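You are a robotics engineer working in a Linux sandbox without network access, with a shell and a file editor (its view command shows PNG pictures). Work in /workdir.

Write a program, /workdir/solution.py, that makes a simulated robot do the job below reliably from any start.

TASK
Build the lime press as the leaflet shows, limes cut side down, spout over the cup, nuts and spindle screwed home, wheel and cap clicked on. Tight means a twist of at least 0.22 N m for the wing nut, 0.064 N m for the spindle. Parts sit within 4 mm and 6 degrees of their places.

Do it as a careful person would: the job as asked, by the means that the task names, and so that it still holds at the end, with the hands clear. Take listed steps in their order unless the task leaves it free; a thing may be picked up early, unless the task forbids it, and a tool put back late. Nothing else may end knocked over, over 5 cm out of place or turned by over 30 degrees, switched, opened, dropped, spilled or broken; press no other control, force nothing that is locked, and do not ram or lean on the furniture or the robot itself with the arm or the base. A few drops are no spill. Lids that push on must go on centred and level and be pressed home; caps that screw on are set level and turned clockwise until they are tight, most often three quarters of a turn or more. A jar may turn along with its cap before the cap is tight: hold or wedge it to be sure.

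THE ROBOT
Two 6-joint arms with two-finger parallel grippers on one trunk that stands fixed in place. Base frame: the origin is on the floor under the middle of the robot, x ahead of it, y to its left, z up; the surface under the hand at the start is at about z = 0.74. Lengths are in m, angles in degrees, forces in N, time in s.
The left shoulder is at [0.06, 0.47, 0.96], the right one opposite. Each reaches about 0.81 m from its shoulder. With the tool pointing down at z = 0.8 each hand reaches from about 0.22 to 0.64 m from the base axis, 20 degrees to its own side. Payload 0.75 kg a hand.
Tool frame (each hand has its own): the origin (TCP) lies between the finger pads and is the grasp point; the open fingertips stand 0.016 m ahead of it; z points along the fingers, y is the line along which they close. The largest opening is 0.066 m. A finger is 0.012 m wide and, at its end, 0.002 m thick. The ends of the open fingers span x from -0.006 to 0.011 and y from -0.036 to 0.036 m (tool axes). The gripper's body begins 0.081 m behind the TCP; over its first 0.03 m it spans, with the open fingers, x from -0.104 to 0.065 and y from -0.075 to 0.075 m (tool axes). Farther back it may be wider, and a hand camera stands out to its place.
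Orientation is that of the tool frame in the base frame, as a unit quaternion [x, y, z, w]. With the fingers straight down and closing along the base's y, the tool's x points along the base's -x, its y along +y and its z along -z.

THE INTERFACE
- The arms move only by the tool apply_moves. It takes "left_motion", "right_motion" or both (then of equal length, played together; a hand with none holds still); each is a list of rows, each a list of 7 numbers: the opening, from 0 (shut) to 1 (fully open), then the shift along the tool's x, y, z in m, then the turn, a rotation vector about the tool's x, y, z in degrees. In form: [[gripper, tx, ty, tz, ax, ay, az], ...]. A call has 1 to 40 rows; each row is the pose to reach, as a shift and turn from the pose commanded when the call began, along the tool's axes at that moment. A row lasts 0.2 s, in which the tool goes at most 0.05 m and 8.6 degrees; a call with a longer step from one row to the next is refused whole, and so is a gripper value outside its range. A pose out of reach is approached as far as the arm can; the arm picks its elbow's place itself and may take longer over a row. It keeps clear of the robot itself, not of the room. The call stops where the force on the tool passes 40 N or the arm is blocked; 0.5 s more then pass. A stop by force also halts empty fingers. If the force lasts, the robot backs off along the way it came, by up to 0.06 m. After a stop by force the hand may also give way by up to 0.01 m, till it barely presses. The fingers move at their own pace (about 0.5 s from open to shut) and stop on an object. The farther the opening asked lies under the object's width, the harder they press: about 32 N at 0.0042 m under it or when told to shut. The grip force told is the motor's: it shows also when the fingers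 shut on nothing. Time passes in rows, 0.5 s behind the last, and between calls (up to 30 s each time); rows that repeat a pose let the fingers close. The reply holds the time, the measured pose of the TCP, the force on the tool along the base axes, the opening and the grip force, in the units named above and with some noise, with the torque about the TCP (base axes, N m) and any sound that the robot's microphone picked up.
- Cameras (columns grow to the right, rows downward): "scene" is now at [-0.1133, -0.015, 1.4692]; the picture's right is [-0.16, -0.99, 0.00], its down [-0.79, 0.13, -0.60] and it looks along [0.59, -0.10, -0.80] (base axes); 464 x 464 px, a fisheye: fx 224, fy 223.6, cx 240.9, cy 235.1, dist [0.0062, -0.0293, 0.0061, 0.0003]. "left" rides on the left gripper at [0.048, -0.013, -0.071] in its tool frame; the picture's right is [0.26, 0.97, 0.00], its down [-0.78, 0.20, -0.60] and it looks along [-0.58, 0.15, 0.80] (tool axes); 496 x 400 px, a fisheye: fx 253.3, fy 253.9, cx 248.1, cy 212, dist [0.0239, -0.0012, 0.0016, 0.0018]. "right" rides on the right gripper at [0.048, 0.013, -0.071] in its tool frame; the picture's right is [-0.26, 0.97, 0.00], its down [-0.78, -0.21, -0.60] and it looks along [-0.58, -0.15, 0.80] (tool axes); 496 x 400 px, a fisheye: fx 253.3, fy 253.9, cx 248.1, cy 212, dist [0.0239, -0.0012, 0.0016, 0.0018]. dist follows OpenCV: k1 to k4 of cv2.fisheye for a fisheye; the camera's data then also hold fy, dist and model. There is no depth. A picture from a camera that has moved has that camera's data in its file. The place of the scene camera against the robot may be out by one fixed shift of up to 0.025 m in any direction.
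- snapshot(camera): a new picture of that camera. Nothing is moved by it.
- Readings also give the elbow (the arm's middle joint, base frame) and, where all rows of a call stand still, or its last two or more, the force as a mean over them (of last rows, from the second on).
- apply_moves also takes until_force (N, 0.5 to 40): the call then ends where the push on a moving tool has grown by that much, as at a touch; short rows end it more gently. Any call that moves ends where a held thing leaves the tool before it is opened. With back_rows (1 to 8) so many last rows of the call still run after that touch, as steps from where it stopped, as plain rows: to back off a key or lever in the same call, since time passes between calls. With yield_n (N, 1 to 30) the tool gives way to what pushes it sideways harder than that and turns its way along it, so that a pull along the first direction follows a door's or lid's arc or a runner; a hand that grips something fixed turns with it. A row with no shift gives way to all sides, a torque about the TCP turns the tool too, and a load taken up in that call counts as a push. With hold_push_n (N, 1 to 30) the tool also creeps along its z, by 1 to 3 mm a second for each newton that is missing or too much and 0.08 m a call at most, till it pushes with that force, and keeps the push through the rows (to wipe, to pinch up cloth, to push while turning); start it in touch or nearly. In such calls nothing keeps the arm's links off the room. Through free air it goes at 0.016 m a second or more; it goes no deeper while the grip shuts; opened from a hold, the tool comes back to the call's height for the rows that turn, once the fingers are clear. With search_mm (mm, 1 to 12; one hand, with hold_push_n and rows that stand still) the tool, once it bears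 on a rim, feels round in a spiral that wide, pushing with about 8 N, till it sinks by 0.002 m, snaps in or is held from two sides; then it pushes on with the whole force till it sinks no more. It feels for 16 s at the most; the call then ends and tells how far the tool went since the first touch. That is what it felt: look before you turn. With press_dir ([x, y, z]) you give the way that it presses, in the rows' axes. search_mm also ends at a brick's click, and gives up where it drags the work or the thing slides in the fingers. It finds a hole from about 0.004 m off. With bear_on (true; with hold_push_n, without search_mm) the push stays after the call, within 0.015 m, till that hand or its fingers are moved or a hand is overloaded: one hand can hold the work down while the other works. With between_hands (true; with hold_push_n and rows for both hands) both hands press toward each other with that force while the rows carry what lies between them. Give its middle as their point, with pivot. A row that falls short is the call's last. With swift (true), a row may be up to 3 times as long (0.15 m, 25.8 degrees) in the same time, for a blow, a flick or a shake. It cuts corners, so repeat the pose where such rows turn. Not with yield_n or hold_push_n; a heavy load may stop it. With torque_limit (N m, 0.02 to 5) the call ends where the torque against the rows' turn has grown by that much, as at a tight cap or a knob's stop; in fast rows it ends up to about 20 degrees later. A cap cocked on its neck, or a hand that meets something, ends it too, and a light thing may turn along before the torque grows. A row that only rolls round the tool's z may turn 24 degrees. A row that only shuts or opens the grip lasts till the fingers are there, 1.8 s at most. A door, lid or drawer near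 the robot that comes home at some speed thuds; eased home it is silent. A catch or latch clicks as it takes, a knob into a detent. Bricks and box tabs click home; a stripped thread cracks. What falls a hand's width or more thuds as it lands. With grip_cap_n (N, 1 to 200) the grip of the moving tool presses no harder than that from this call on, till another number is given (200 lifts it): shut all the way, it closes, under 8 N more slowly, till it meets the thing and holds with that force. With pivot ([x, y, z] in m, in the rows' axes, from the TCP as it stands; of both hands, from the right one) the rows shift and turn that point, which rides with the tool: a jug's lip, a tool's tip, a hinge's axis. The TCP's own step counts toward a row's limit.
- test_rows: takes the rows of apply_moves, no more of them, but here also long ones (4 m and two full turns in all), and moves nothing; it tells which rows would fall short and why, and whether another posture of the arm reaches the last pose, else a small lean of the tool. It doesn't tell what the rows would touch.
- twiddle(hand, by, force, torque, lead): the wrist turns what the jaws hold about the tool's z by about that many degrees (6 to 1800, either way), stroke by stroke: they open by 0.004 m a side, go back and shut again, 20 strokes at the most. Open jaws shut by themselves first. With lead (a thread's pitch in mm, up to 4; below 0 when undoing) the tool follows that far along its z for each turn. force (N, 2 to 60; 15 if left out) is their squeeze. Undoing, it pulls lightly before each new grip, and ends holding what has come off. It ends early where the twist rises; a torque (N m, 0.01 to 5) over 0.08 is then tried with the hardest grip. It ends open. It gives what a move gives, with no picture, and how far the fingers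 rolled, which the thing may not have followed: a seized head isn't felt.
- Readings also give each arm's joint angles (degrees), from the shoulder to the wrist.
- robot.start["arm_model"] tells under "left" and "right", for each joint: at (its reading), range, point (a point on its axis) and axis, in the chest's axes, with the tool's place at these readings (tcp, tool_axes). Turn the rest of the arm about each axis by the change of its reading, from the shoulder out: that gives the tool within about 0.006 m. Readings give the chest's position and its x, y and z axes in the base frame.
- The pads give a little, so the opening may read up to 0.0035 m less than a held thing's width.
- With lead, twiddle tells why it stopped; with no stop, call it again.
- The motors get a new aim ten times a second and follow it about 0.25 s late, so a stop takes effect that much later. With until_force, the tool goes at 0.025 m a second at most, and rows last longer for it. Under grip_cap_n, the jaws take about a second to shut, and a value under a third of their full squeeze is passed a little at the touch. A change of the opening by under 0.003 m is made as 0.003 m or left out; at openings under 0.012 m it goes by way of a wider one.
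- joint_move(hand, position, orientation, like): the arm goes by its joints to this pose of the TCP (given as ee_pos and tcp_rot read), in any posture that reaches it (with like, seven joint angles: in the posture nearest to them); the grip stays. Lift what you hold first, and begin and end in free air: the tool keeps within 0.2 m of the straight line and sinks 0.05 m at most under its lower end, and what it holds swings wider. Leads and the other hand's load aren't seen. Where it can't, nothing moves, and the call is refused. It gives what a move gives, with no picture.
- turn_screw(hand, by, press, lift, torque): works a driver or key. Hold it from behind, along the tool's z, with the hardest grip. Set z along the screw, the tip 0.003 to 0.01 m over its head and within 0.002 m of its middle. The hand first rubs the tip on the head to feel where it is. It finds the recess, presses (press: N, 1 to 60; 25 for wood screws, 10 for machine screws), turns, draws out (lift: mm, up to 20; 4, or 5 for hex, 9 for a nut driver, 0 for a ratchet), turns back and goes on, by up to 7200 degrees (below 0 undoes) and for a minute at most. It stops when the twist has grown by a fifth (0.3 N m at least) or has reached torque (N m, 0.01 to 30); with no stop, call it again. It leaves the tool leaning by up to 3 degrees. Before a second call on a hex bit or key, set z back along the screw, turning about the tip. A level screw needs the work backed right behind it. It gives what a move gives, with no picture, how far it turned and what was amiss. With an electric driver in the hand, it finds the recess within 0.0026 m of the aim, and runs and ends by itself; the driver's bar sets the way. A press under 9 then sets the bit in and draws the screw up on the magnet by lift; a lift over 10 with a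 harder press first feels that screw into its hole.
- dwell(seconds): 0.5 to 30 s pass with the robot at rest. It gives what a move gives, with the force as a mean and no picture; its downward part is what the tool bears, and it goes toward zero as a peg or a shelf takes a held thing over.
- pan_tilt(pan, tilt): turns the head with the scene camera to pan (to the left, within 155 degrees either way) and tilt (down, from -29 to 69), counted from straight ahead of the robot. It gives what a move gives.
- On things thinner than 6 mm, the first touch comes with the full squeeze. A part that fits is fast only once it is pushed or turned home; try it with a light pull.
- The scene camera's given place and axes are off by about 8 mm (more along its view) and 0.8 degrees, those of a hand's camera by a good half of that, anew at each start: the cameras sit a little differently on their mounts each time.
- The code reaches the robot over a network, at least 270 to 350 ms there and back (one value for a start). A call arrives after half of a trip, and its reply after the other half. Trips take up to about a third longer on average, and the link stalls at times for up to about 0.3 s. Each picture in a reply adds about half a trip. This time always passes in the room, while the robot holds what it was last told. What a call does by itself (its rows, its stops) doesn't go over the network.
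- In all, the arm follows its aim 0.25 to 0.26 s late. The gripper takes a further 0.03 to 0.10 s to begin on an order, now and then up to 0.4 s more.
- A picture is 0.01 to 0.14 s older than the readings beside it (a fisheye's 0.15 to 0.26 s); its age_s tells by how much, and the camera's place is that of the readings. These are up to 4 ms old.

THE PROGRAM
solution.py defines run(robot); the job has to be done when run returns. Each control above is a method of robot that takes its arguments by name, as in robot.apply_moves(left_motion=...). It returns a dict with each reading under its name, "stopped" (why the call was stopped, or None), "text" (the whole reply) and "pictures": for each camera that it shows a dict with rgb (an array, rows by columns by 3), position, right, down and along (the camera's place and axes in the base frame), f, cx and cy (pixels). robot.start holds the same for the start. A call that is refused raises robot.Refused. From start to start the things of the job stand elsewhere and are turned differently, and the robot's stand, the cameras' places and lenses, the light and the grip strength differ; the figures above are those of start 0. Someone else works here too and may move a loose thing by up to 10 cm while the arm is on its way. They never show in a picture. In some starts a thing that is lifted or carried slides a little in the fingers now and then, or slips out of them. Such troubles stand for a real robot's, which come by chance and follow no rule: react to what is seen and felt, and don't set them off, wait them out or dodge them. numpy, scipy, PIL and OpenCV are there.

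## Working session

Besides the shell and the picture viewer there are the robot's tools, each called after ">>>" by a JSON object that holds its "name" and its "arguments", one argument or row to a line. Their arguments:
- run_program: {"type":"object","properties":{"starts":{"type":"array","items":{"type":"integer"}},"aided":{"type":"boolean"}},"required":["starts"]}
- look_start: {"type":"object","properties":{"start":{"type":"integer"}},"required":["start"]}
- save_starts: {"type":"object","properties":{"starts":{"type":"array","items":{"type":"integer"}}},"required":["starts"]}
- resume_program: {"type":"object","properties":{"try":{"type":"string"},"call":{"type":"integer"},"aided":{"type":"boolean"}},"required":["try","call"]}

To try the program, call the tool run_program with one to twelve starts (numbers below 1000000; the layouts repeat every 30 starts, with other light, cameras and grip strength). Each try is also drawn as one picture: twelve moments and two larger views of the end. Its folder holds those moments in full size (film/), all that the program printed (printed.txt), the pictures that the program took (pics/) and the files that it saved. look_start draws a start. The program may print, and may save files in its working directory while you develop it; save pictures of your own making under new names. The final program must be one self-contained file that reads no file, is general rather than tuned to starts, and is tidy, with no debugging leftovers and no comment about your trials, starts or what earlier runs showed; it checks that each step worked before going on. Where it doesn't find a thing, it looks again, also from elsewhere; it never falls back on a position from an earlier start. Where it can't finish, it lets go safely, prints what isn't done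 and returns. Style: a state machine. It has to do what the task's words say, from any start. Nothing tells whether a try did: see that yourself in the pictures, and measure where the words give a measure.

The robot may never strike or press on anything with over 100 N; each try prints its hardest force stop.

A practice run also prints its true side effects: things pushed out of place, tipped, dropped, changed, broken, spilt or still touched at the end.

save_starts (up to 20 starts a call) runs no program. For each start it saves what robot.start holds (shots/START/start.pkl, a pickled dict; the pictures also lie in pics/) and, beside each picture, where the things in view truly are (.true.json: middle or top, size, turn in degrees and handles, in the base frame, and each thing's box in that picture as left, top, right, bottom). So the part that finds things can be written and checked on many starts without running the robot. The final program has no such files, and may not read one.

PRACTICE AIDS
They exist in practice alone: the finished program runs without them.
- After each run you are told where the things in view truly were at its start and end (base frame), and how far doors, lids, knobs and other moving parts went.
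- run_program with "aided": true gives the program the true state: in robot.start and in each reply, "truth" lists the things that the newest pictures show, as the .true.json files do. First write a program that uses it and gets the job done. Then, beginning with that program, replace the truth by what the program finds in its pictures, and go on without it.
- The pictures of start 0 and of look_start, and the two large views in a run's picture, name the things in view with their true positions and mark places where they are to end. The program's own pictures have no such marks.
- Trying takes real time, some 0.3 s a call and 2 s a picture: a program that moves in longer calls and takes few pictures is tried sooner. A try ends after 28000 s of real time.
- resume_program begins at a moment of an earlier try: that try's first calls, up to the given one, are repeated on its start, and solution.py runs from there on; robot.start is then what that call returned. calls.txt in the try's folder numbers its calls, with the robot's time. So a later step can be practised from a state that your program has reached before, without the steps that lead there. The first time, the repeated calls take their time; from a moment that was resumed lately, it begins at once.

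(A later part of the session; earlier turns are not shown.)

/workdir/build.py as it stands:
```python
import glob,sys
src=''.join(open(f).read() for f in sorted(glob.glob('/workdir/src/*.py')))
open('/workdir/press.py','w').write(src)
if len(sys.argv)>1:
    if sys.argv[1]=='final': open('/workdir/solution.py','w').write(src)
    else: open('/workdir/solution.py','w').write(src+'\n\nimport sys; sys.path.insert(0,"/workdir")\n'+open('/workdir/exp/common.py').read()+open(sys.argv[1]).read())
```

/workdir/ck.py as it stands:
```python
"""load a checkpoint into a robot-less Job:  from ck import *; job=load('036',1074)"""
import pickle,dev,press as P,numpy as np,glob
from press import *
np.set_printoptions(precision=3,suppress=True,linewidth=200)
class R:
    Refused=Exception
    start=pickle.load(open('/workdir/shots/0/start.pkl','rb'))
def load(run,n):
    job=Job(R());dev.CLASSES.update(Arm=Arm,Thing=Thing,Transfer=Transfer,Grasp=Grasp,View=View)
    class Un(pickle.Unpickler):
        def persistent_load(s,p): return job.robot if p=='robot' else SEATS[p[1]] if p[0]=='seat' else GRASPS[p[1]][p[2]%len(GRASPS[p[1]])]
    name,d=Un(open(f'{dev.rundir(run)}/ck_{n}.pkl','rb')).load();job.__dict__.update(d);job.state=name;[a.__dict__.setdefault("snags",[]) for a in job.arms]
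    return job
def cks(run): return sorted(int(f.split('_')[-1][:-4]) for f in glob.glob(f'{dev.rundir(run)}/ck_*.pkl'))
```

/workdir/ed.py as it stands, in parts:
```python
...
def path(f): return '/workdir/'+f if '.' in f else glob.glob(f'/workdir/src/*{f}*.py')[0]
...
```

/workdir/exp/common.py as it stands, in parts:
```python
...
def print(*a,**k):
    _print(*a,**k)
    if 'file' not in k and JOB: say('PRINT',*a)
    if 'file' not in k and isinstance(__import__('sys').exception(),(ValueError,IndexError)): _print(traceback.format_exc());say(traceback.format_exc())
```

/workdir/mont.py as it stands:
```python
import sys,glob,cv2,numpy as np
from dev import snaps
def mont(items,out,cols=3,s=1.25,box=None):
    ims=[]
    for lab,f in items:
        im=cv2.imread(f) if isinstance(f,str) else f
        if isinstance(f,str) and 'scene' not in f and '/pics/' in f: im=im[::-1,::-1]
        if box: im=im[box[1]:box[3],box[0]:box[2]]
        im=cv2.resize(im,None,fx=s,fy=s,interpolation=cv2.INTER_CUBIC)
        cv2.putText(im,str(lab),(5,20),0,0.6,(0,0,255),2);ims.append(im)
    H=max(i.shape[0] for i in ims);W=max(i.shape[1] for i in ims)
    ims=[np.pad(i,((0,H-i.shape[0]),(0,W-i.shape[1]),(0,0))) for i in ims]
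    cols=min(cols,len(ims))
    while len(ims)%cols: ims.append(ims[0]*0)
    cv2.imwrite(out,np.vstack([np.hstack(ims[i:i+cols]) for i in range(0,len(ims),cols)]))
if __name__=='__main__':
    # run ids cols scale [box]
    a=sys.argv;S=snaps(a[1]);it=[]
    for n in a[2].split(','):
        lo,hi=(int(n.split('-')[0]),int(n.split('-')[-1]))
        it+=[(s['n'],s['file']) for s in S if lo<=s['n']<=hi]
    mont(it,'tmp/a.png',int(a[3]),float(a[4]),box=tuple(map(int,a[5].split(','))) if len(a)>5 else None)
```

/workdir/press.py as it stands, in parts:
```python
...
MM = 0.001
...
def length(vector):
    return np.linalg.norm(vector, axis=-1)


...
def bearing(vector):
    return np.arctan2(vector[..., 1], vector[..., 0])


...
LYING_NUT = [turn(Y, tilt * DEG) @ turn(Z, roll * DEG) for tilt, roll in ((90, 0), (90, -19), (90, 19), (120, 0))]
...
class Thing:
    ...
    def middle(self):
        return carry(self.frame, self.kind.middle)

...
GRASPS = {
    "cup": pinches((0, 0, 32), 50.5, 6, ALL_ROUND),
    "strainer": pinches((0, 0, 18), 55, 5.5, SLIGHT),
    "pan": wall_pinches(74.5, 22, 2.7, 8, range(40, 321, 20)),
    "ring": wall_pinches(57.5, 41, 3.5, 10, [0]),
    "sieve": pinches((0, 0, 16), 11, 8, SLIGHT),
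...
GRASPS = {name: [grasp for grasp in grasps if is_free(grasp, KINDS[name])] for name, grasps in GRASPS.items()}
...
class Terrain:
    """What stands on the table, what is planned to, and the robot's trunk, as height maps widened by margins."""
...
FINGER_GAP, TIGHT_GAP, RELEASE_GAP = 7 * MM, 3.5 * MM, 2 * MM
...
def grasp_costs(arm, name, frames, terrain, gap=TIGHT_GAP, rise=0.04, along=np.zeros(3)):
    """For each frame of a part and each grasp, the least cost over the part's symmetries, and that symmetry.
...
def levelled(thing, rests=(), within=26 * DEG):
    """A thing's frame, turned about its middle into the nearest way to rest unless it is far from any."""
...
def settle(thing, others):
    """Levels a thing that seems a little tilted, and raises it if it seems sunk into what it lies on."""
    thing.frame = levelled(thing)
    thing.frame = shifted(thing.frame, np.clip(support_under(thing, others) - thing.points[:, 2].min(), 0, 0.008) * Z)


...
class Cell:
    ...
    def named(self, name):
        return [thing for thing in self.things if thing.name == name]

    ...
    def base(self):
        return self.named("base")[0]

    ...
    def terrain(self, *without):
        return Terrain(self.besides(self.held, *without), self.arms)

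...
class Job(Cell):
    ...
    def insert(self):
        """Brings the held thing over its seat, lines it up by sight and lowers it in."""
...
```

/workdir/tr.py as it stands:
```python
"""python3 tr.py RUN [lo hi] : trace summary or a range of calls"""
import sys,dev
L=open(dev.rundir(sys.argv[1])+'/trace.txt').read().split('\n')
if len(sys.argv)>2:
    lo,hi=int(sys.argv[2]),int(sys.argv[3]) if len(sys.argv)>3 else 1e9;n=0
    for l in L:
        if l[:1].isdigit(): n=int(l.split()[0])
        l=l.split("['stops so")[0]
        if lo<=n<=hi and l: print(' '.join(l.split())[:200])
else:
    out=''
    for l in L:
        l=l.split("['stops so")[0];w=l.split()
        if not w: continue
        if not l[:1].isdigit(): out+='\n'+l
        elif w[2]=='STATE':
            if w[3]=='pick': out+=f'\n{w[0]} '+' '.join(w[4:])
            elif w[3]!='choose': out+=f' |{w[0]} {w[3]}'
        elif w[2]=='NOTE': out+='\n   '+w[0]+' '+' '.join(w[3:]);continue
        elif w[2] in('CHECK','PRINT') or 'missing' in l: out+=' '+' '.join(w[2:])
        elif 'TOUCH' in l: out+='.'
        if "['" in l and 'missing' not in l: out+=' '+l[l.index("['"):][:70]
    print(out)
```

View /workdir/tmp/a.png

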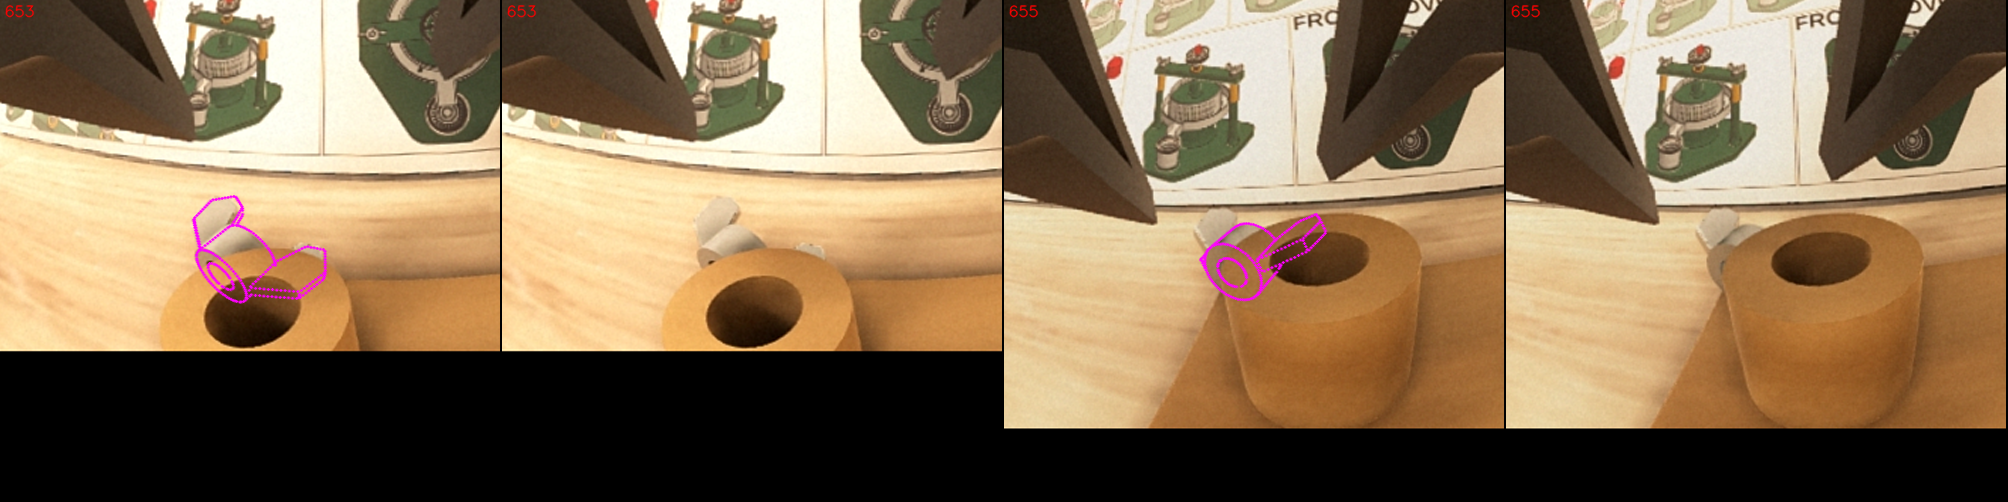

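```bash
cd /workdir && python3 build.py >/dev/null; cat > /tmp/t29.py <<'E'
import sys; sys.path.insert(0,'/workdir')
from ck import *
import dev, fitview as fv
run=sys.argv[1];print(cks(run)[:12])
def cls(fr):
    if fr[2,2]>.8: return 'U'
    return f"{np.degrees(np.arccos(fr[2,2])):.0f}/{np.degrees(np.arctan(-fr[2,1]/fr[2,0])):+.0f}"
spot=np.array(eval(sys.argv[3]))
for n in eval(sys.argv[2]):
    job=load(run,n)
    for nut in job.named('nut'):
        if length(nut.middle[:2]-spot)>.03: continue
        f=nut.frame;terr=job.terrain(nut);print(n,nut.middle.round(3),cls(f),'axis yaw',round(np.degrees(bearing(f[:3,2]))),'base',job.base.frame[:2,3].round(3))
        for rest in LYING_NUT:
            nut.frame=f;nut.frame=levelled(nut,[rest],np.pi);settle(nut,job.things);line='   '+cls(nut.frame)
            for arm in job.arms:
                for gap in (TIGHT_GAP,TIGHT_GAP-6*MM):
                    c=grasp_costs(arm,'nut',nut.frame[None],terr,gap)[0][0];g=GRASPS['nut'][c.argmin()]
                    line+=f' | {arm.side[0]} w{g.width/MM:.0f} {c.min():.0f}/{np.isfinite(c).sum()}'
                c=grasp_costs(arm,'nut',nut.frame[None],Terrain([],job.arms))[0][0];line+=f' free {np.isfinite(c).sum()}'
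            print(line)
E
python3 /tmp/t29.py 046.70 "[68,85,650,656]" "(0.594,0)"; python3 mont.py 046.70 660,663,666,668 2 1.5
```

```text
[38, 42, 68, 85, 97, 109, 113, 123, 134, 138, 142, 151]
68 [ 0.593 -0.002  0.756] 90/+0 axis yaw -17 base [0.48  0.145]
   90/+0 | l w17 inf/0 | l w34 15/1 free 15 | r w34 9/5 | r w17 inf/0 free 11
   90/-19 | l w17 inf/0 | l w17 inf/0 free 16 | r w17 inf/0 | r w17 inf/0 free 0
   90/+19 | l w17 inf/0 | l w17 inf/0 free 6 | r w34 16/1 | r w34 16/1 free 6
   120/-0 | l w17 inf/0 | l w17 inf/0 free 0 | r w17 inf/0 | r w17 inf/0 free 0
85 [ 0.593 -0.002  0.756] 90/-0 axis yaw -17 base [0.448 0.193]
   90/-0 | l w34 17/1 | l w34 11/5 free 15 | r w34 9/5 | r w17 inf/0 free 11
   90/-19 | l w34 16/1 | l w34 14/1 free 16 | r w17 inf/0 | r w17 inf/0 free 0
   90/+19 | l w17 inf/0 | l w17 inf/0 free 6 | r w34 16/1 | r w34 16/1 free 6
   120/-0 | l w17 inf/0 | l w17 inf/0 free 0 | r w17 inf/0 | r w17 inf/0 free 0
650 [ 0.593 -0.002  0.756] 90/+0 axis yaw -17 base [0.448 0.192]
   90/+0 | l w17 inf/0 | l w17 inf/0 free 15 | r w34 9/7 | r w17 inf/0 free 11
   90/-19 | l w17 inf/0 | l w17 inf/0 free 16 | r w17 inf/0 | r w17 inf/0 free 0
   90/+19 | l w17 inf/0 | l w17 inf/0 free 6 | r w34 16/1 | r w34 16/1 free 6
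   120/-0 | l w17 inf/0 | l w17 inf/0 free 0 | r w17 inf/0 | r w17 inf/0 free 0
```

View /workdir/tmp/a.png

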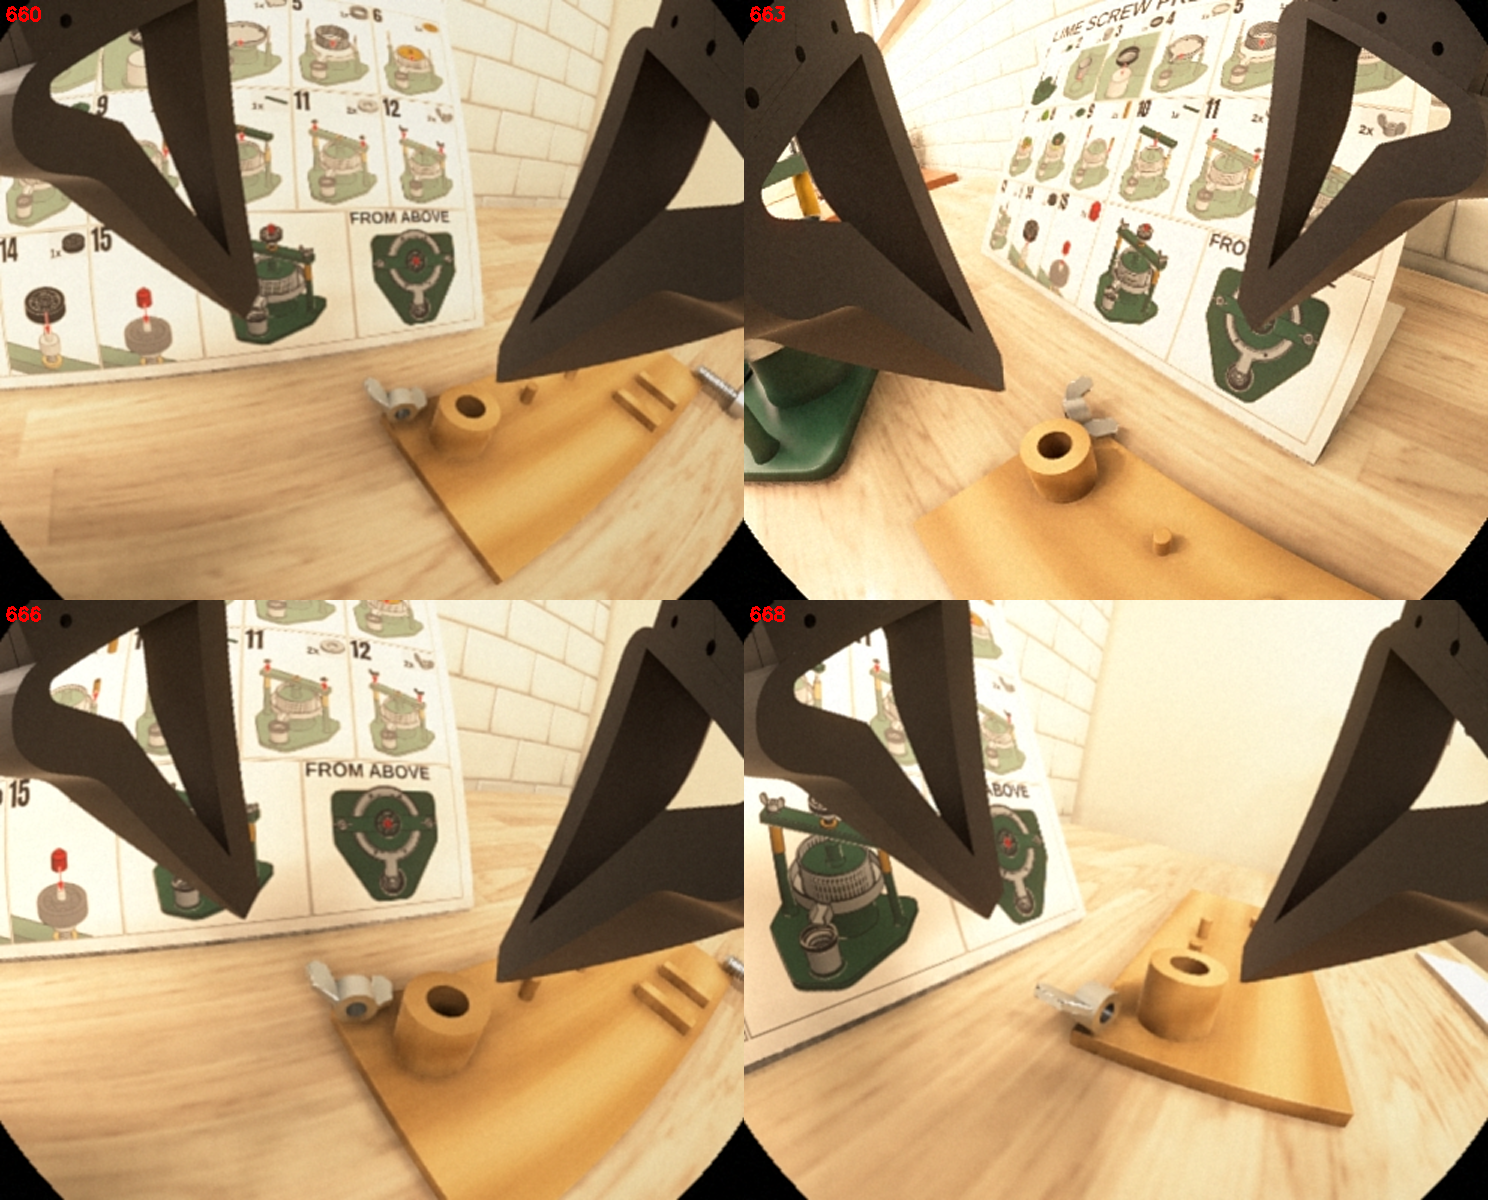

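```bash
cd /workdir && for s in 61 62 66 69 74; do echo == $s; python3 tr.py 046.$s | grep spindle | grep -v "^ |0 survey" | cut -c1-330; done
```

```text
== 61
932 right spindle stage w28 lean90. |943 put_down ['stopped in row 1 (right hand): the held thing left the tool; the com PRINT put_down: the spindle has slipped out of the fingers |944 recover |946 search |951 locate [('rack', np.float64(0.33))] missing []
951 right spindle stage w28 lean90. |960 put_down.
967 left spindle seat w28 lean40. |977 insert ['stopped in row 4 (left hand): the held thing left the tool; the comm PRINT insert: the spindle has slipped out of the fingers |978 recover |980 search |987 locate [('rack', np.float64(0.33)), ('spindle', np.float64(0.32))] missing []
987 left spindle seat w28 lean46. |996 insert ['heard: thud', 'stopped in row 9 (left hand): the held thing left the PRINT insert: the spindle has slipped out of the fingers |997 recover |999 search |1005 locate [('rack', np.float64(0.33)), ('spindle', np.float64(0.32))] missing []
1005 right spindle stage w28 lean90. |1014 put_down.
1022 left spindle seat w28 lean40. |1033 insert........ |1052 regrip. |1062 screw |1088 check CHECK spindle [-0.4 1.3 -0.1] [ -0. -0.2 -122. ] True
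== 62
116 left cup seat w50 lean0 PRINT pick: the cup isn't where it should be |120 recover |121 search |126 locate [('spindle', np.float64(0.3)), ('nut', np.float64(0.3)), ('nut', np.float64(0.3))] missing []
608 right washer stage w21 lean0. |618 put_down ['stopped in row 25 (right hand): the held thing left the tool; the co PRINT put_down: the washer has slipped out of the fingers |619 recover |621 search |628 locate [('pan', np.float64(0.26)), ('spindle', np.float64(0.3)), ('nut', np.float64(0.3)), ('nut', np.float64(0.3))] missin
857 left spindle stage w28 lean90. |866 put_down. PRINT put_down: the spindle isn't where it should be |873 recover |874 search |880 locate [('pan', np.float64(0.26)), ('spindle', np.float64(0.28))] missing []
880 left spindle seat w28 lean40. |889 insert....................................... |994 regrip. |1004 screw |1029 check CHECK spindle [-1.6 -1.8 0.4] [ -2.4 -0. -135.5] True
== 66
925 right spindle stage w9 lean90. |935 put_down ['stopped in row 7 (right hand): the held thing left the tool; the com PRINT put_down: the spindle has slipped out of the fingers |936 recover |938 search |943 locate [] missing []
943 right spindle stage w28 lean70. |953 put_down.
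961 left spindle seat w28 lean40. |972 insert........ |988 regrip. |998 screw |1024 check CHECK spindle [-2. -0.7 -0.6] [ -1.5 0.2 -111.5] True
== 69
126 left cup seat w50 lean15 PRINT pick: the cup isn't where it should be |130 recover |131 search |137 locate [('pan', np.float64(0.29)), ('nut', np.float64(0.31)), ('spindle', np.float64(0.28))] missing []
891 right spindle stage w14 lean90. PRINT pick: the right hand doesn't get round the spindle |901 recover |902 review
910 right spindle stage w14 lean110. PRINT pick: the right hand doesn't get round the spindle |921 recover |922 review
926 right spindle stage w14 lean90. |935 put_down. PRINT put_down: the spindle isn't where it should be |942 recover |943 search |948 locate [('nut', np.float64(0.23)), ('spindle', np.float64(0.25))] missing []
948 left spindle seat w28 lean40. |957 insert........ |974 regrip. |984 screw |1009 check CHECK spindle [-0.7 0.9 0.2] [ 0.1 -0.2 -111.3] True
== 74
865 right spindle stage w28 lean90 PRINT pick: the spindle isn't where it should be |870 recover |871 search |875 locate [('pan', np.float64(0.31)), ('washer', np.float64(0.31))] missing []
875 right spindle stage w28 lean90. |885 put_down.
893 left spindle seat w28 lean40. |903 insert......... |919 regrip. |930 screw |955 check CHECK spindle [-1.7 -0.5 -0.8] [ -2. -0.3 -140.4] True
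```

```bash
cd /workdir && python3 tr.py 046.62 866 925 | cut -c1-170
```

```text
866 2142s/1781 l 4 [286.4 90.7 784.6] err [1. 0.7 1.6] [-0.2 0.2 0.2] F [ 0.7 -0.3 -6.3] op26.0
866 2142s/1781 STATE put_down left spindle stage w28 lean90
867 2150s/1784 l 35 [348.6 -0.8 785.1] err [ 1.1 -1. -1.3] [-0.2 0.4 -0.4] F [ 0.4 -0.9 2.1] op26.0
868 2150s/1785 fit HELD spindle [868] 0.28 [-0.3 0.3 -0.6] [-0. 0.8 -0.3] 0.1s
869 2153s/1786 l 5 [348.9 -0.5 765.6] err [1.2 1.5 0.2] [-0.1 0.2 0. ] F [-8.1 10.5 0.6] op26.0
870 2155s/1787 l 4 TOUCH [348.9 -0.5 758.1] err [-0.2 -0.2 -0.1] [0.1 0.1 0.2] F [0. 1.2 3.2] op25.8
871 2157s/1788 l open 35.0 -> 34.8 sq0 moved [ 0.2 -0.1 0.2]
872 2160s/1788 l 5 [348.9 -0.1 798.1] err [-0.5 -0.6 1.8] [ 0.1 -0.2 -0. ] F [ 1.2 -1.3 -4.2] op34.8
873 2160s/1789 fit spindle [873] 0.20 [0.8 3.4 1.5] [-0.1 -0.8 -3.9] 0.1s
873 2160s/1789 PRINT put_down: the spindle isn't where it should be
873 2160s/1790 STATE recover left spindle stage w28 lean90
874 2162s/1790 l 4 [348.2 0.5 826.4] err [-0.5 -0.9 2.7] [ 0.1 -0.1 0. ] F [ 1.3 -1.3 -4.9] op34.8
874 2162s/1790 STATE choose
874 2162s/1790 STATE search
875 2171s/1793 l 37 [ 300. 400. 1030.] err [-0.1 -0. -2.3] [ 0. -0.6 0.1] F [ 4.2 -1.4 2.4] op34.8
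876 2177s/1795 r 22 [368.9 -17.8 881.5] err [-0.1 2.5 1.1] [ 0.3 0. -0.1] F [1.2 3.1 2.8] op66.0
878 2184s/1798 r 22 [ 300. -400. 1030.] err [ 0.4 -0.5 -1.5] [-0.1 -0.4 0.1] F [6. 2. 3.4] op66.0
879 2190s/1799 l 22 [371.1 6.1 881.3] err [-2. -2. -3.9] [-0.2 -0.2 0.3] F [-2. 3.1 2.5] op65.8
880 2190s/1800 STATE locate
880 2190s/1801 [('pan', np.float64(0.26)), ('spindle', np.float64(0.28))] missing []
880 2190s/1801 STATE choose
880 2190s/1805 STATE pick left spindle seat w28 lean40
881 2200s/1807 l 19 [349. -29.7 805. ] err [-1. 0.6 0.5] [-0.1 0.3 0.3] F [-1.4 4.1 4.2] op65.8
882 2200s/1808 fit spindle [882] 0.33 [-0.8 0.8 2.5] [-0.9 3.9 -0.8] 0.1s
883 2203s/1809 l 5 [351.7 1.9 790. ] err [-1.6 -0.6 -0.2] [ 0.2 -0.2 -0.1] F [-1.7 4.7 2.8] op41.8
884 2203s/1810 fit spindle [882, 884] 0.30 [ 0.1 -0.3 -0.8] [-0.1 0.4 -0.1] 0.1s
885 2205s/1810 l 2 [352. 0.4 786.1] err [0.2 1.1 0. ] [ 0. -0.1 0.2] F [-3. 8.2 2.9] op41.8
886 2207s/1811 l 6 [352. 0.4 765.1] err [-0. 0.6 0.1] [-0.2 0.1 0.2] F [-3.9 7.3 2.7] op41.8
887 2209s/1811 l 2 TOUCH [352. 0.4 761.1] err [-0.1 0.5 0.3] [-0.3 0.1 0.1] F [-2.3 6.9 4.1] op41.8
888 2210s/1812 l open 0.0 -> 26.8 sq33 moved [-0.5 -1.5 -0.1]
889 2212s/1813 l 4 [352.5 -0.6 786.3] err [4. 2.6 4.1] [-0.4 -0. 0.1] F [ 3.6 -9. -6.6] op26.8
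889 2212s/1813 STATE insert left spindle seat w28 lean40
890 2221s/1817 l 34 [ 388.5 213.9 1005.8] err [-1.2 0.3 0.4] [0. 0.2 0.1] F [0.4 0.2 2.2] op26.8
891 2221s/1817 fit HELD spindle [891] 0.35 [1.1 0.9 2.2] [-1.3 5.7 -1.1] 0.1s
891 2221s/1818 fit base [891] 0.44 [ 0.7 -0. 0.8] [-0.1 0. 0.1] 0.3s
891 2221s/1818 fit crossbar [891] 0.55 [0.2 0.1 0.2] [-0. -0. 0.] 0.1s
892 2225s/1819 l 7 [415.1 200.5 988.4] err [-0. -0.1 1.6] [-0.1 0.1 0.1] F [ 0.2 -1.6 1.6] op26.8
893 2225s/1820 fit HELD spindle [893] 0.28 [-0.1 -0.1 -0.1] [0.3 0.1 0.2] 0.1s
893 2225s/1821 fit base [891, 893] 0.48 [ 0.2 -0.2 -0.1] [-0.1 0. 0.2] 0.5s
893 2225s/1821 fit crossbar [891, 893] 0.50 [ 0.1 -0.1 0. ] [ 0. -0. -0.1] 0.1s
894 2227s/1822 l 2 [415.1 200.8 985. ] err [-0.1 0.3 1.8] [0.1 0.1 0.1] F [ 7. -8.2 0. ] op26.8
895 2228s/1823 l 1 [415.1 200.8 982. ] err [1.1 0. 0. ] [ 0.1 0.1 -0.2] F [ 7.2 -7.1 0.3] op26.8
896 2230s/1823 l 1 [415.1 200.8 982. ] err [0.2 0.3 1. ] [-0.1 0. -0.2] F [ 4.9 -6.1 0.7] op26.8
897 2231s/1824 l 1 [415.1 200.8 982. ] err [0.2 0.3 0.9] [-0.1 -0. -0.1] F [-2.8 3.4 -3.2] op26.8
898 2232s/1824 l 1 [415.1 200.8 982. ] err [ 0.1 -0.1 -0.1] [ 0.2 0.1 -0.2] F [-6.4 6.7 -2.6] op26.8
899 2234s/1826 l 5 TOUCH [415. 200.8 973.5] err [ 1.1 0.2 -1.9] [0.2 0.4 0.2] F [ 2. -3.6 9.8] op26.8
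900 2234s/1827 fit HELD spindle [900] 0.29 [-0.1 -0.1 -0.1] [ 0.4 -0. 0.2] 0.1s
901 2237s/1829 l 2 [415. 200.8 988.5] err [-1.4 -0.1 1.6] [0.2 0.1 0.1] F [ 1.8 -1.4 -6.4] op26.8
902 2237s/1830 fit HELD spindle [902] 0.29 [-0.1 -0.1 -0.1] [ 0.2 -0.1 0.2] 0.1s
902 2237s/1830 fit base [891, 902] 0.48 [0. 0.1 0. ] [-0. -0. 0.] 0.6s
902 2237s/1830 fit crossbar [891, 902] 0.54 [-0. 0. 0.] [ 0. -0. -0.] 0.1s
903 2240s/1831 l 1 [415.2 200.9 985. ] err [-0.1 -0.2 -0.8] [-0.1 -0.1 0. ] F [ 6.7 -8.6 0. ] op26.8
904 2241s/1832 l 2 [415.2 200.9 982. ] err [-0.8 -0.3 0.4] [0.1 0.1 0.3] F [-0.6 -0.7 1.7] op26.8
905 2243s/1833 l 4 TOUCH [415.2 200.9 973.5] err [ 1. 0.5 -2.3] [-0.1 0. 0.3] F [-0.7 -3.3 7.4] op26.8
906 2244s/1834 l 1 TOUCH [415.4 200.3 973.5] err [ 1.5 0.2 -2.1] [-0. 0.1 0. ] F [-5.5 5.2 2.1] op26.8
907 2246s/1836 l 2 TOUCH [415.4 200.3 971. ] err [ 3. 0.8 -4. ] [-0.3 0.3 0. ] F [ 0.3 -0.5 7.2] op26.8
908 2247s/1837 l 2 TOUCH [415.4 200.3 968.5] err [ 4.2 0.9 -6. ] [-0.6 0.7 0.1] F [ 1. -2.6 13.8] op26.8
909 2247s/1838 fit HELD spindle [909] 0.30 [-0. -0.1 -0.2] [0.4 0.1 0.3] 0.1s
910 2250s/1840 l 2 [415.2 200.9 988.4] err [-0.2 -0.2 -0.2] [0.2 0. 0.1] F [ 0.3 0.1 -5.4] op26.8
911 2250s/1841 fit HELD spindle [911] 0.29 [-0. -0. 0.] [0.2 0.2 0.1] 0.1s
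911 2250s/1842 fit base [891, 911] 0.47 [ 0.1 -0. -0.1] [-0. -0. 0.] 0.7s
911 2250s/1842 fit crossbar [891, 911] 0.53 [-0.1 -0.1 -0.1] [ 0. -0. -0.] 0.1s
912 2253s/1843 l 2 [415.4 201.6 985.7] err [ 0.3 -0.1 -1.2] [-0.2 0.1 0.1] F [ 3.7 -6.1 0.2] op26.8
913 2254s/1844 l 3 [415.4 201.6 982.7] err [-0.9 -0.2 1.2] [0.1 0.2 0.1] F [-1.8 1.4 2. ] op26.8
914 2257s/1845 l 4 TOUCH [415.4 201.6 974.2] err [ 0.8 0.7 -1.3] [ 0. 0.2 -0.1] F [ 0. -2.4 6.6] op26.8
915 2258s/1846 l 1 TOUCH [416. 201.2 973.2] err [ 1.4 0.7 -2.1] [-0.2 0. 0. ] F [-5.2 5.2 2.2] op26.8
916 2259s/1847 l 2 TOUCH [416. 201.2 970.7] err [ 3.5 0.9 -3.6] [-0.6 0.4 -0.1] F [ 0.1 -1.9 10.7] op26.8
917 2259s/1849 fit HELD spindle [917] 0.32 [-0. 0. 0.2] [ 0.1 -0.3 0.1] 0.1s
918 2262s/1850 l 2 [414.9 200.8 988.7] err [-0.4 0.3 2.2] [0.1 0.1 0. ] F [ 1.7 -1. -5.2] op26.8
919 2262s/1851 fit HELD spindle [919] 0.30 [0.2 0.1 0.1] [ 0.2 -0.2 0.1] 0.1s
919 2262s/1853 fit base [891, 919] 0.47 [ 0.1 -0. -0. ] [-0. -0. 0.] 0.6s
919 2262s/1853 fit crossbar [891, 919] 0.51 [-0.1 -0.1 -0.1] [ 0. -0. -0.] 0.1s
920 2265s/1854 l 2 [414.4 200.1 984.6] err [0.8 0.3 1.1] [-0.1 0.1 -0.1] F [ 7.8 -8.7 -1.3] op26.8
921 2266s/1855 l 2 [414.4 200.1 981.6] err [ 1. 0.3 -0.6] [ 0.1 -0.1 -0.2] F [ 0.6 -0.8 2.5] op26.8
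922 2268s/1856 l 5 TOUCH [414.4 200.1 973.1] err [ 1.6 0.5 -2.2] [-0.1 0. -0.2] F [ 1.7 -2.8 8. ] op26.8
923 2270s/1857 l 1 TOUCH [414.9 199.9 973.4] err [ 1.5 0.6 -2. ] [-0.2 0.1 -0. ] F [-2.7 1.1 6.6] op26.8
924 2271s/1859 l 2 TOUCH [414.9 199.9 970.9] err [ 2.8 0.8 -4. ] [-0.5 0.4 0.1] F [ 1.5 -4.5 13. ] op26.8
925 2271s/1860 fit HELD spindle [925] 0.32 [0.1 0.1 0.2] [ 0.1 -0.1 0.1] 0.1s
```

```bash
cd /workdir && python3 tr.py 046.62 925 1008 | grep -E "TOUCH|STATE|open" | awk '{print $1,$3,$4,$5,$6,$7,$8,$9,$10,$11,$12,$13,$14,$15,$16,$17,$18,$19,$20,$21}' | cut -c1-130 | tail -42; python3 fitview.py 046.62 893,909,917,993 spindle 0.12 1
```

```text
930 l 5 TOUCH [415.6 200.6 973.6] err [ 1.2 0.2 -2. ] [-0.3 -0.1 -0.2] F [-1.1 0.6 4.5]
931 l 1 TOUCH [415.8 200.4 973.4] err [ 1.3 0. -2. ] [-0. 0.1 0.1] F [ 1.9 -2.9
932 l 2 TOUCH [415.8 200.4 970.9] err [ 2.6 0.3 -4.3] [-0.3 0.4 0.1] F [-1.7 1. 8. ]
933 l 2 TOUCH [415.8 200.4 968.4] err [ 4. 0.4 -6.3] [-0.5 0.7 0. ] F [ 0.3 -2.
939 l 5 TOUCH [414. 201.3 973.7] err [ 1.5 -0.1 -1.5] [0.1 0.1 0. ] F [-0.9 1.2 4.9]
940 l 1 TOUCH [414.1 201.6 973.3] err [ 1.4 -0. -2.1] [-0.1 0.2 0.1] F [ 0.2 -2.8 6.
941 l 2 TOUCH [414.1 201.6 970.8] err [ 2.9 0.1 -4. ] [-0.2 0.3 0.2] F [-0.5 -2. 8.6]
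942 l 2 TOUCH [414.1 201.6 968.3] err [ 4.5 0.4 -5.7] [-0.4 0.6 0.3] F [ 0.8 -2.5 13.8]
948 l 5 TOUCH [415.4 201.8 974.5] err [ 0.8 0.2 -0.8] [-0.1 0.2 -0.1] F [ 1.5 -2.3 4.1]
949 l 2 TOUCH [415.7 201.9 973.1] err [ 1.4 0.1 -1.9] [-0.1 0.1 0.2] F [ 0.2 -4.7 7.5]
950 l 2 TOUCH [415.7 201.9 970.6] err [ 2.7 0.1 -4. ] [-0.2 0.2 0.3] F [ 0. -1.5
959 l 5 TOUCH [414. 199.2 972.3] err [ 2.5 0.4 -2.7] [-0.1 -0. -0.2] F [-2.2 1.8 4.7] op26.8
960 l 2 TOUCH [414.7 199.4 973.4] err [ 1.5 0.8 -2.2] [-0.3 0.1 0.1] F [ 1.9 -2.5 -0.5]
961 l 2 TOUCH [414.7 199.4 970.9] err [ 2.9 1.2 -4.1] [-0.5 0.2 -0.3] F [ 2.9 -5.1 9.9]
967 l 5 TOUCH [415.9 201. 974.1] err [ 1.1 0.7 -1. ] [-0.3 0.2 -0. ] F [ 2.
974 l 5 TOUCH [413.5 200.3 974.8] err [ 1. 0.1 -1.6] [-0.3 -0.2 -0.2] F [ 0.1 -0.6 2.5]
975 l 1 TOUCH [413.4 200.2 974.2] err [ 1.1 0.3 -1.3] [-0.2 -0.1 -0.4] F [ 7.6 -9.6 -0.3]
976 l 2 TOUCH [413.4 200.2 971.7] err [ 2.5 0.3 -3.6] [-0.5 0. -0.3] F [-0.6 0.1 6.1] op26.8
977 l 2 TOUCH [413.4 200.2 969.2] err [ 3.8 0.3 -5.6] [-0.6 0.3 -0.2] F [ 1.3 -1.9 12.
985 l 5 TOUCH [415.2 202.5 971.6] err [ 1.3 0.9 -1.3] [-0.2 -0.1 -0.2] F [ 0.7 -0.6 2.6]
986 l 1 TOUCH [416. 202.1 971. ] err [ 1.2 -0.1 -1.7] [-0. 0. 0.1] F [ 0.9 -1.
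987 l 2 TOUCH [416. 202.1 968.5] err [ 2.3 -0.2 -3.2] [-0. 0.1 0.2] F [-1.1 -1.3 7. ]
988 l 2 TOUCH [416. 202.1 966. ] err [ 0.4 -0.3 -1.9] [0.1 0.1 0.6] F [-2.4 1.1 2.7]
989 l 2 TOUCH [416. 202.1 963.5] err [ 0.3 -0.7 -1.6] [0.1 0.1 0.4] F [-0.5 0. 2.7] op26.8
990 l 2 TOUCH [416. 202.1 961. ] err [ 0.3 -0.2 -1.8] [0.2 0.1 0.5] F [-1.9 1.4 2.7]
991 l 2 TOUCH [416. 202.1 958.5] err [-0.4 -0.2 -0.6] [0.1 0. 0.6] F [-0.1 -0.3 4.5] op26.8 
992 l 2 TOUCH [416. 202.1 956. ] err [ 1.3 -0.1 -2.5] [0.1 0.1 0.7] F [-2.6 1.1 6.1]
993 l 2 TOUCH [416. 202.1 953.5] err [ 3. 0.1 -4.2] [-0.1 0.4 0.8] F [-0.5 -2.4 10.8] op26.8
994 STATE regrip left spindle seat w28 lean40            
995 l open 42.0 -> 41.8 sq0 moved [-0.1 -0.1 -0.1]         
1003 l 3 TOUCH [418.5 207.3 971.2] err [0. 0. 2.] [-0.2 -0. 0. ] F [-3.2 1.6 0.8] op41.8
1004 l open 0.0 -> 26.8 sq33 moved [0.1 0.1 0.1]         
1004 STATE screw left spindle seat w28 lean0            
```

View /workdir/tmp/a.png

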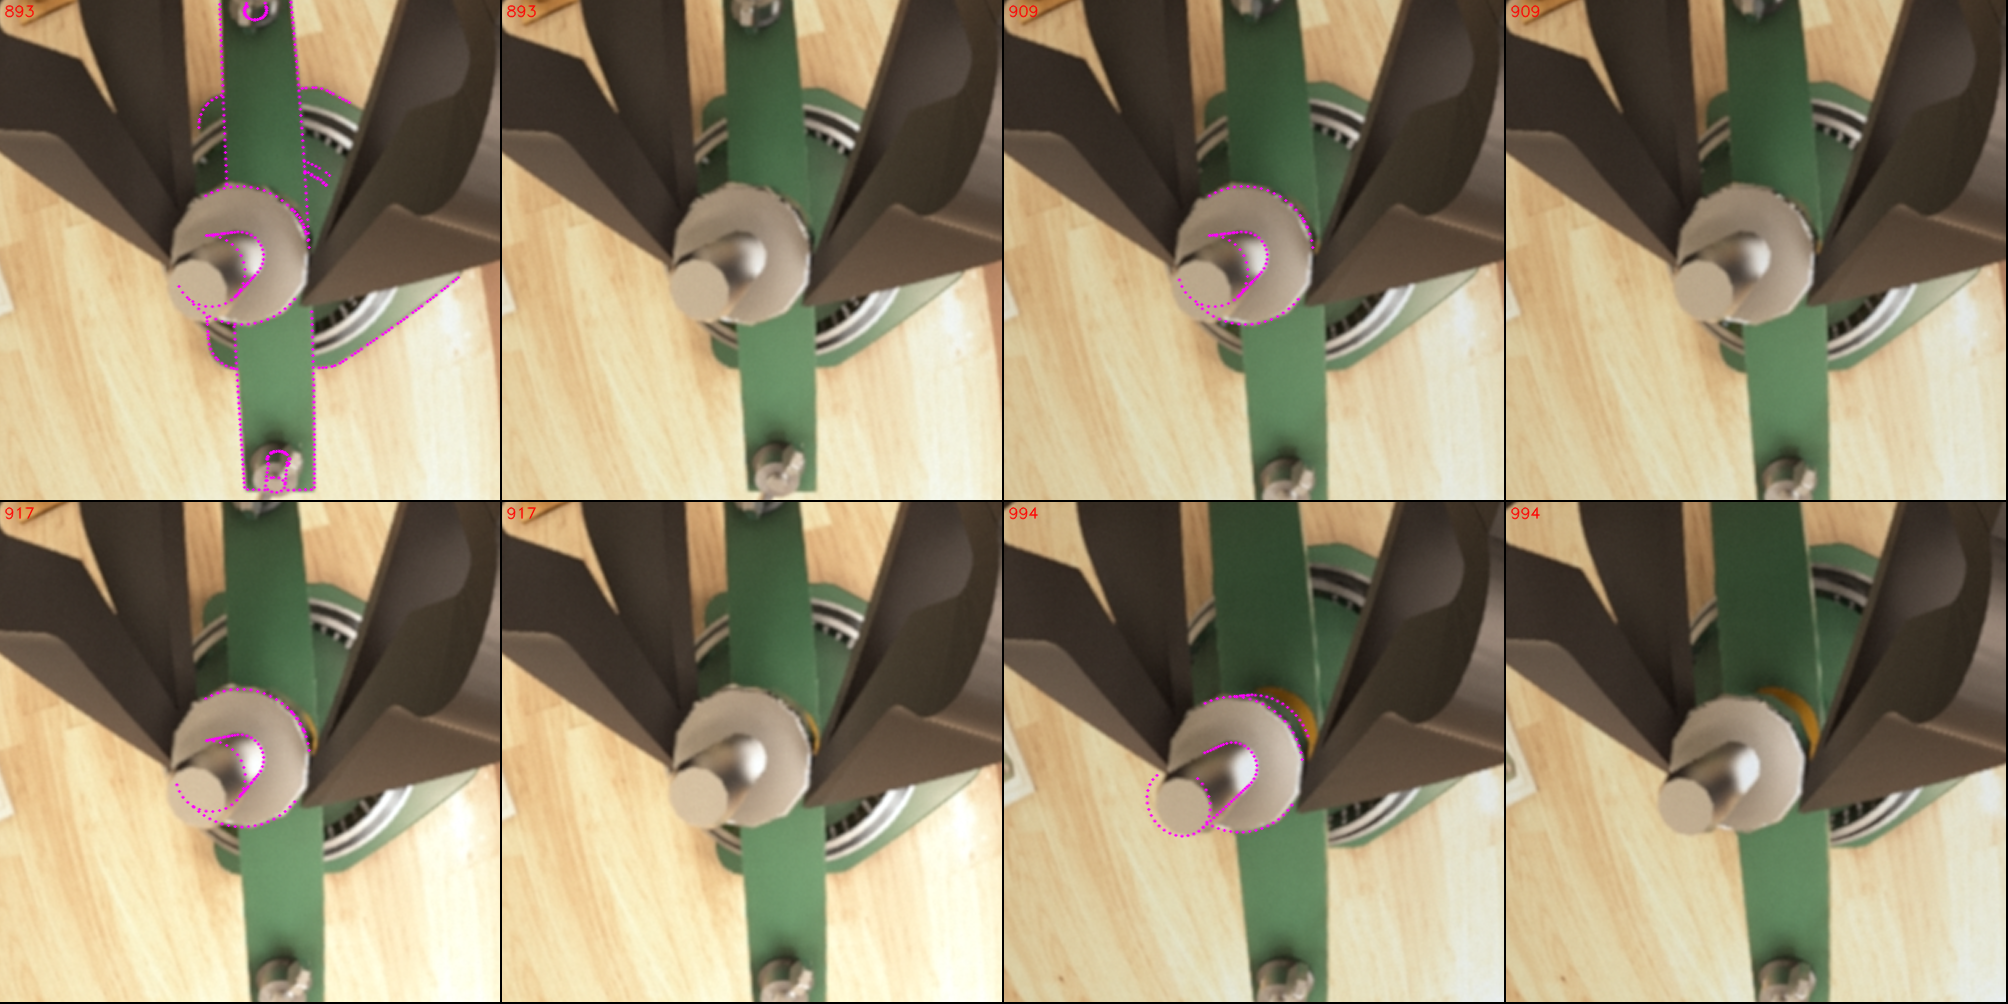

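```bash
cd /workdir && cat src/40_fit.py | sed -n 1,127p
```

```text
# ---------------------------------------------------------------- fitting shapes to pictures

def neighbours(thing, others):
    return [other for other in others if other is not thing
            and length(other.middle - thing.middle) < 0.08 + thing.kind.radius + other.kind.radius]


def hidden_by(things, eye, points):
    hidden = np.zeros(len(points), bool)
    for thing in things:
        back = inverse(thing.frame)
        hidden |= thing.kind.hides(carry(back, eye), carry(back, points))
    return hidden


class Group:
    """Things that move together, as one shape in the frame of the first."""

    def __init__(self, things):
        self.middle, self.small = things[0].kind.middle, False
        self.parts = [Thing(thing.name, inverse(things[0].frame) @ thing.frame) for thing in things]

    def placed(self, frame):
        return [Thing(part.name, frame @ part.frame) for part in self.parts]

    def outline(self, eye):
        outlines = [(part.frame, *part.kind.outline(carry(inverse(part.frame), eye))) for part in self.parts]
        return (np.concatenate([carry(frame, points) for frame, points, _ in outlines]),
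                np.concatenate([steps @ frame[:3, :3].T for frame, _, steps in outlines]))

    def hides(self, eye, points):
        return hidden_by(self.parts, eye, points)


def seen_edges(shape, frame, view, blockers=(), most=260):
    """Where a placed shape's edges show: their points, pixels and normals in the picture."""
    eye = carry(inverse(frame), view.eye)
    local, steps = shape.outline(eye)
    points = carry(frame, local)
    pixels = view.pixels(points)
    along = view.pixels(carry(frame, local + 0.1 * steps)) - pixels
    run = np.cumsum(10 * length(along) * view.shows(pixels))
    kept = np.diff(np.floor(run / max(1.5, run.max(initial=0) / most / 1.3)), prepend=0) > 0
    kept[kept] = ~shape.hides(eye, local[kept])
    kept[kept] = ~hidden_by([*blockers, *view.load], view.eye, points[kept])
    return points[kept], pixels[kept], unit(along[kept])[:, ::-1] * [-1, 1]


class Probe:
    """The edges that views should show of a placed shape, and how they shift with a small move of it."""

    def __init__(self, shape, frame, views, blockers, most=260):
        self.frame, self.pivot, self.scans, slopes = frame, carry(frame, shape.middle), [], [np.zeros((0, 6))]
        for view in views:
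            points, pixels, normals = seen_edges(shape, frame, view, blockers, most)
            if len(points):
                shift = ((view.pixels(points + 1e-4 * np.eye(3)[:, None]) - pixels) * normals).sum(-1).T / 1e-4
                slopes.append(np.hstack([shift, np.cross(points - self.pivot, shift)]))
                self.scans.append((view, pixels, normals))
        self.slope = np.concatenate(slopes)

    def strength(self, offsets):
        return np.concatenate([view.edge_strength(pixels, normals, offsets) for view, pixels, normals in self.scans])

    def moved(self, step):
        return pose(self.pivot) @ twist(step) @ pose(-self.pivot) @ self.frame

    def best_move(self, spread, tries=1200):
        """Of many random moves within a spread (6 x n), the one that puts the most edges on edges, and its merit."""
        draws = np.random.default_rng(0).uniform(-1, 1, (spread.shape[1], tries))
        draws[:, 0] = 0
        shifts = (self.slope @ spread).astype(np.float32) @ draws.astype(np.float32)
        reach = float(np.clip(np.percentile(np.abs(shifts[:, :50]).max(1), 90), 2, 60))
        strength = self.strength(np.linspace(-reach, reach, 2 * int(reach) + 21)).astype(np.float32)
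        count = strength.shape[1]
        strength = cv2.GaussianBlur(strength, (0, 1), count / 30) - cv2.GaussianBlur(strength, (0, 1), count / 8)
        index = np.clip((shifts / reach + 1) * (count - 1) / 2 + 0.5, 0, count - 1).astype(np.int32)
        merit = np.take_along_axis(strength, index, 1).sum(0) / (len(index) + 15)
        return spread @ draws[:, merit.argmax()], merit.max()

    def refined(self, spread, gone):
        """The move onto the nearest edges and their agreement with it; gone is the move made so far."""
        offsets = np.arange(-3, 3.01, 0.2)
        strength = self.strength(offsets)
        peaks = np.where((strength >= np.roll(strength, 1, 1)) & (strength > np.roll(strength, -1, 1)), strength, 0)
        peaks[:, [0, -1]] = 0
        slope, x = self.slope @ spread, np.zeros(spread.shape[1])
        made = np.linalg.lstsq(spread, gone, rcond=None)[0]
        for window in (1.5, 1.2, 1.0, 0.8, 0.7, 0.7):
            votes = peaks * np.exp(-0.5 * ((offsets - (slope @ x)[:, None]) / window) ** 2)
            weighted = slope.T * votes.max(1) ** 2
            doubt = 2 + 0.08 * (votes.max(1) ** 2).sum()
            x = np.linalg.solve(weighted @ slope + doubt * np.eye(len(x)),
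                                weighted @ offsets[votes.argmax(1)] - doubt * made)
        return spread @ x, votes.max(1)

    def weakest(self, agreement):
        """What the agreement would add up to if all edges did as badly as those of the worst direction."""
        total, directions = 0, turn(Z, np.arange(0, 180, 15) * DEG)[:, :2, 0].T
        for _, _, normals in self.scans:
            weights, own, agreement = (normals @ directions) ** 4, agreement[:len(normals)], agreement[len(normals):]
            total += len(own) * (own @ weights / (weights.sum(0) + 1e-9)).min()
        return total


def freedom(shift, lift, tilt, spin):
    """How far a thing may be from where it is thought: sideways and up in mm, tilted and spun in degrees."""
    return np.diag([shift * MM, shift * MM, lift * MM, tilt * DEG, tilt * DEG, spin * DEG])


def fit_pose(shape, frame, views, spread, blockers=(), search=(1, 0.4, 0.15)):
    """Moves a placed shape, within a spread, onto the views' edges; gives its frame and a score from 0 to 1.
    A small steel part has no telling colour, so its edges have to agree all round."""
    gone = np.zeros(6)
    for share in (*search, None, None):
        probe = Probe(shape, frame, views, blockers, 260 if share is None else 120)
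        if len(probe.slope) < 12:
            return frame, 0.0
        if share is None:
            step, agreement = probe.refined(spread, gone)
        else:
            step, _ = probe.best_move(spread * share)
        frame, gone = probe.moved(step), gone + step
    most = 1.5 * probe.weakest(agreement) if shape.small and shape.colour == "steel" else np.inf
    return frame, min(agreement.sum(), most) / (len(agreement) + 15)
```

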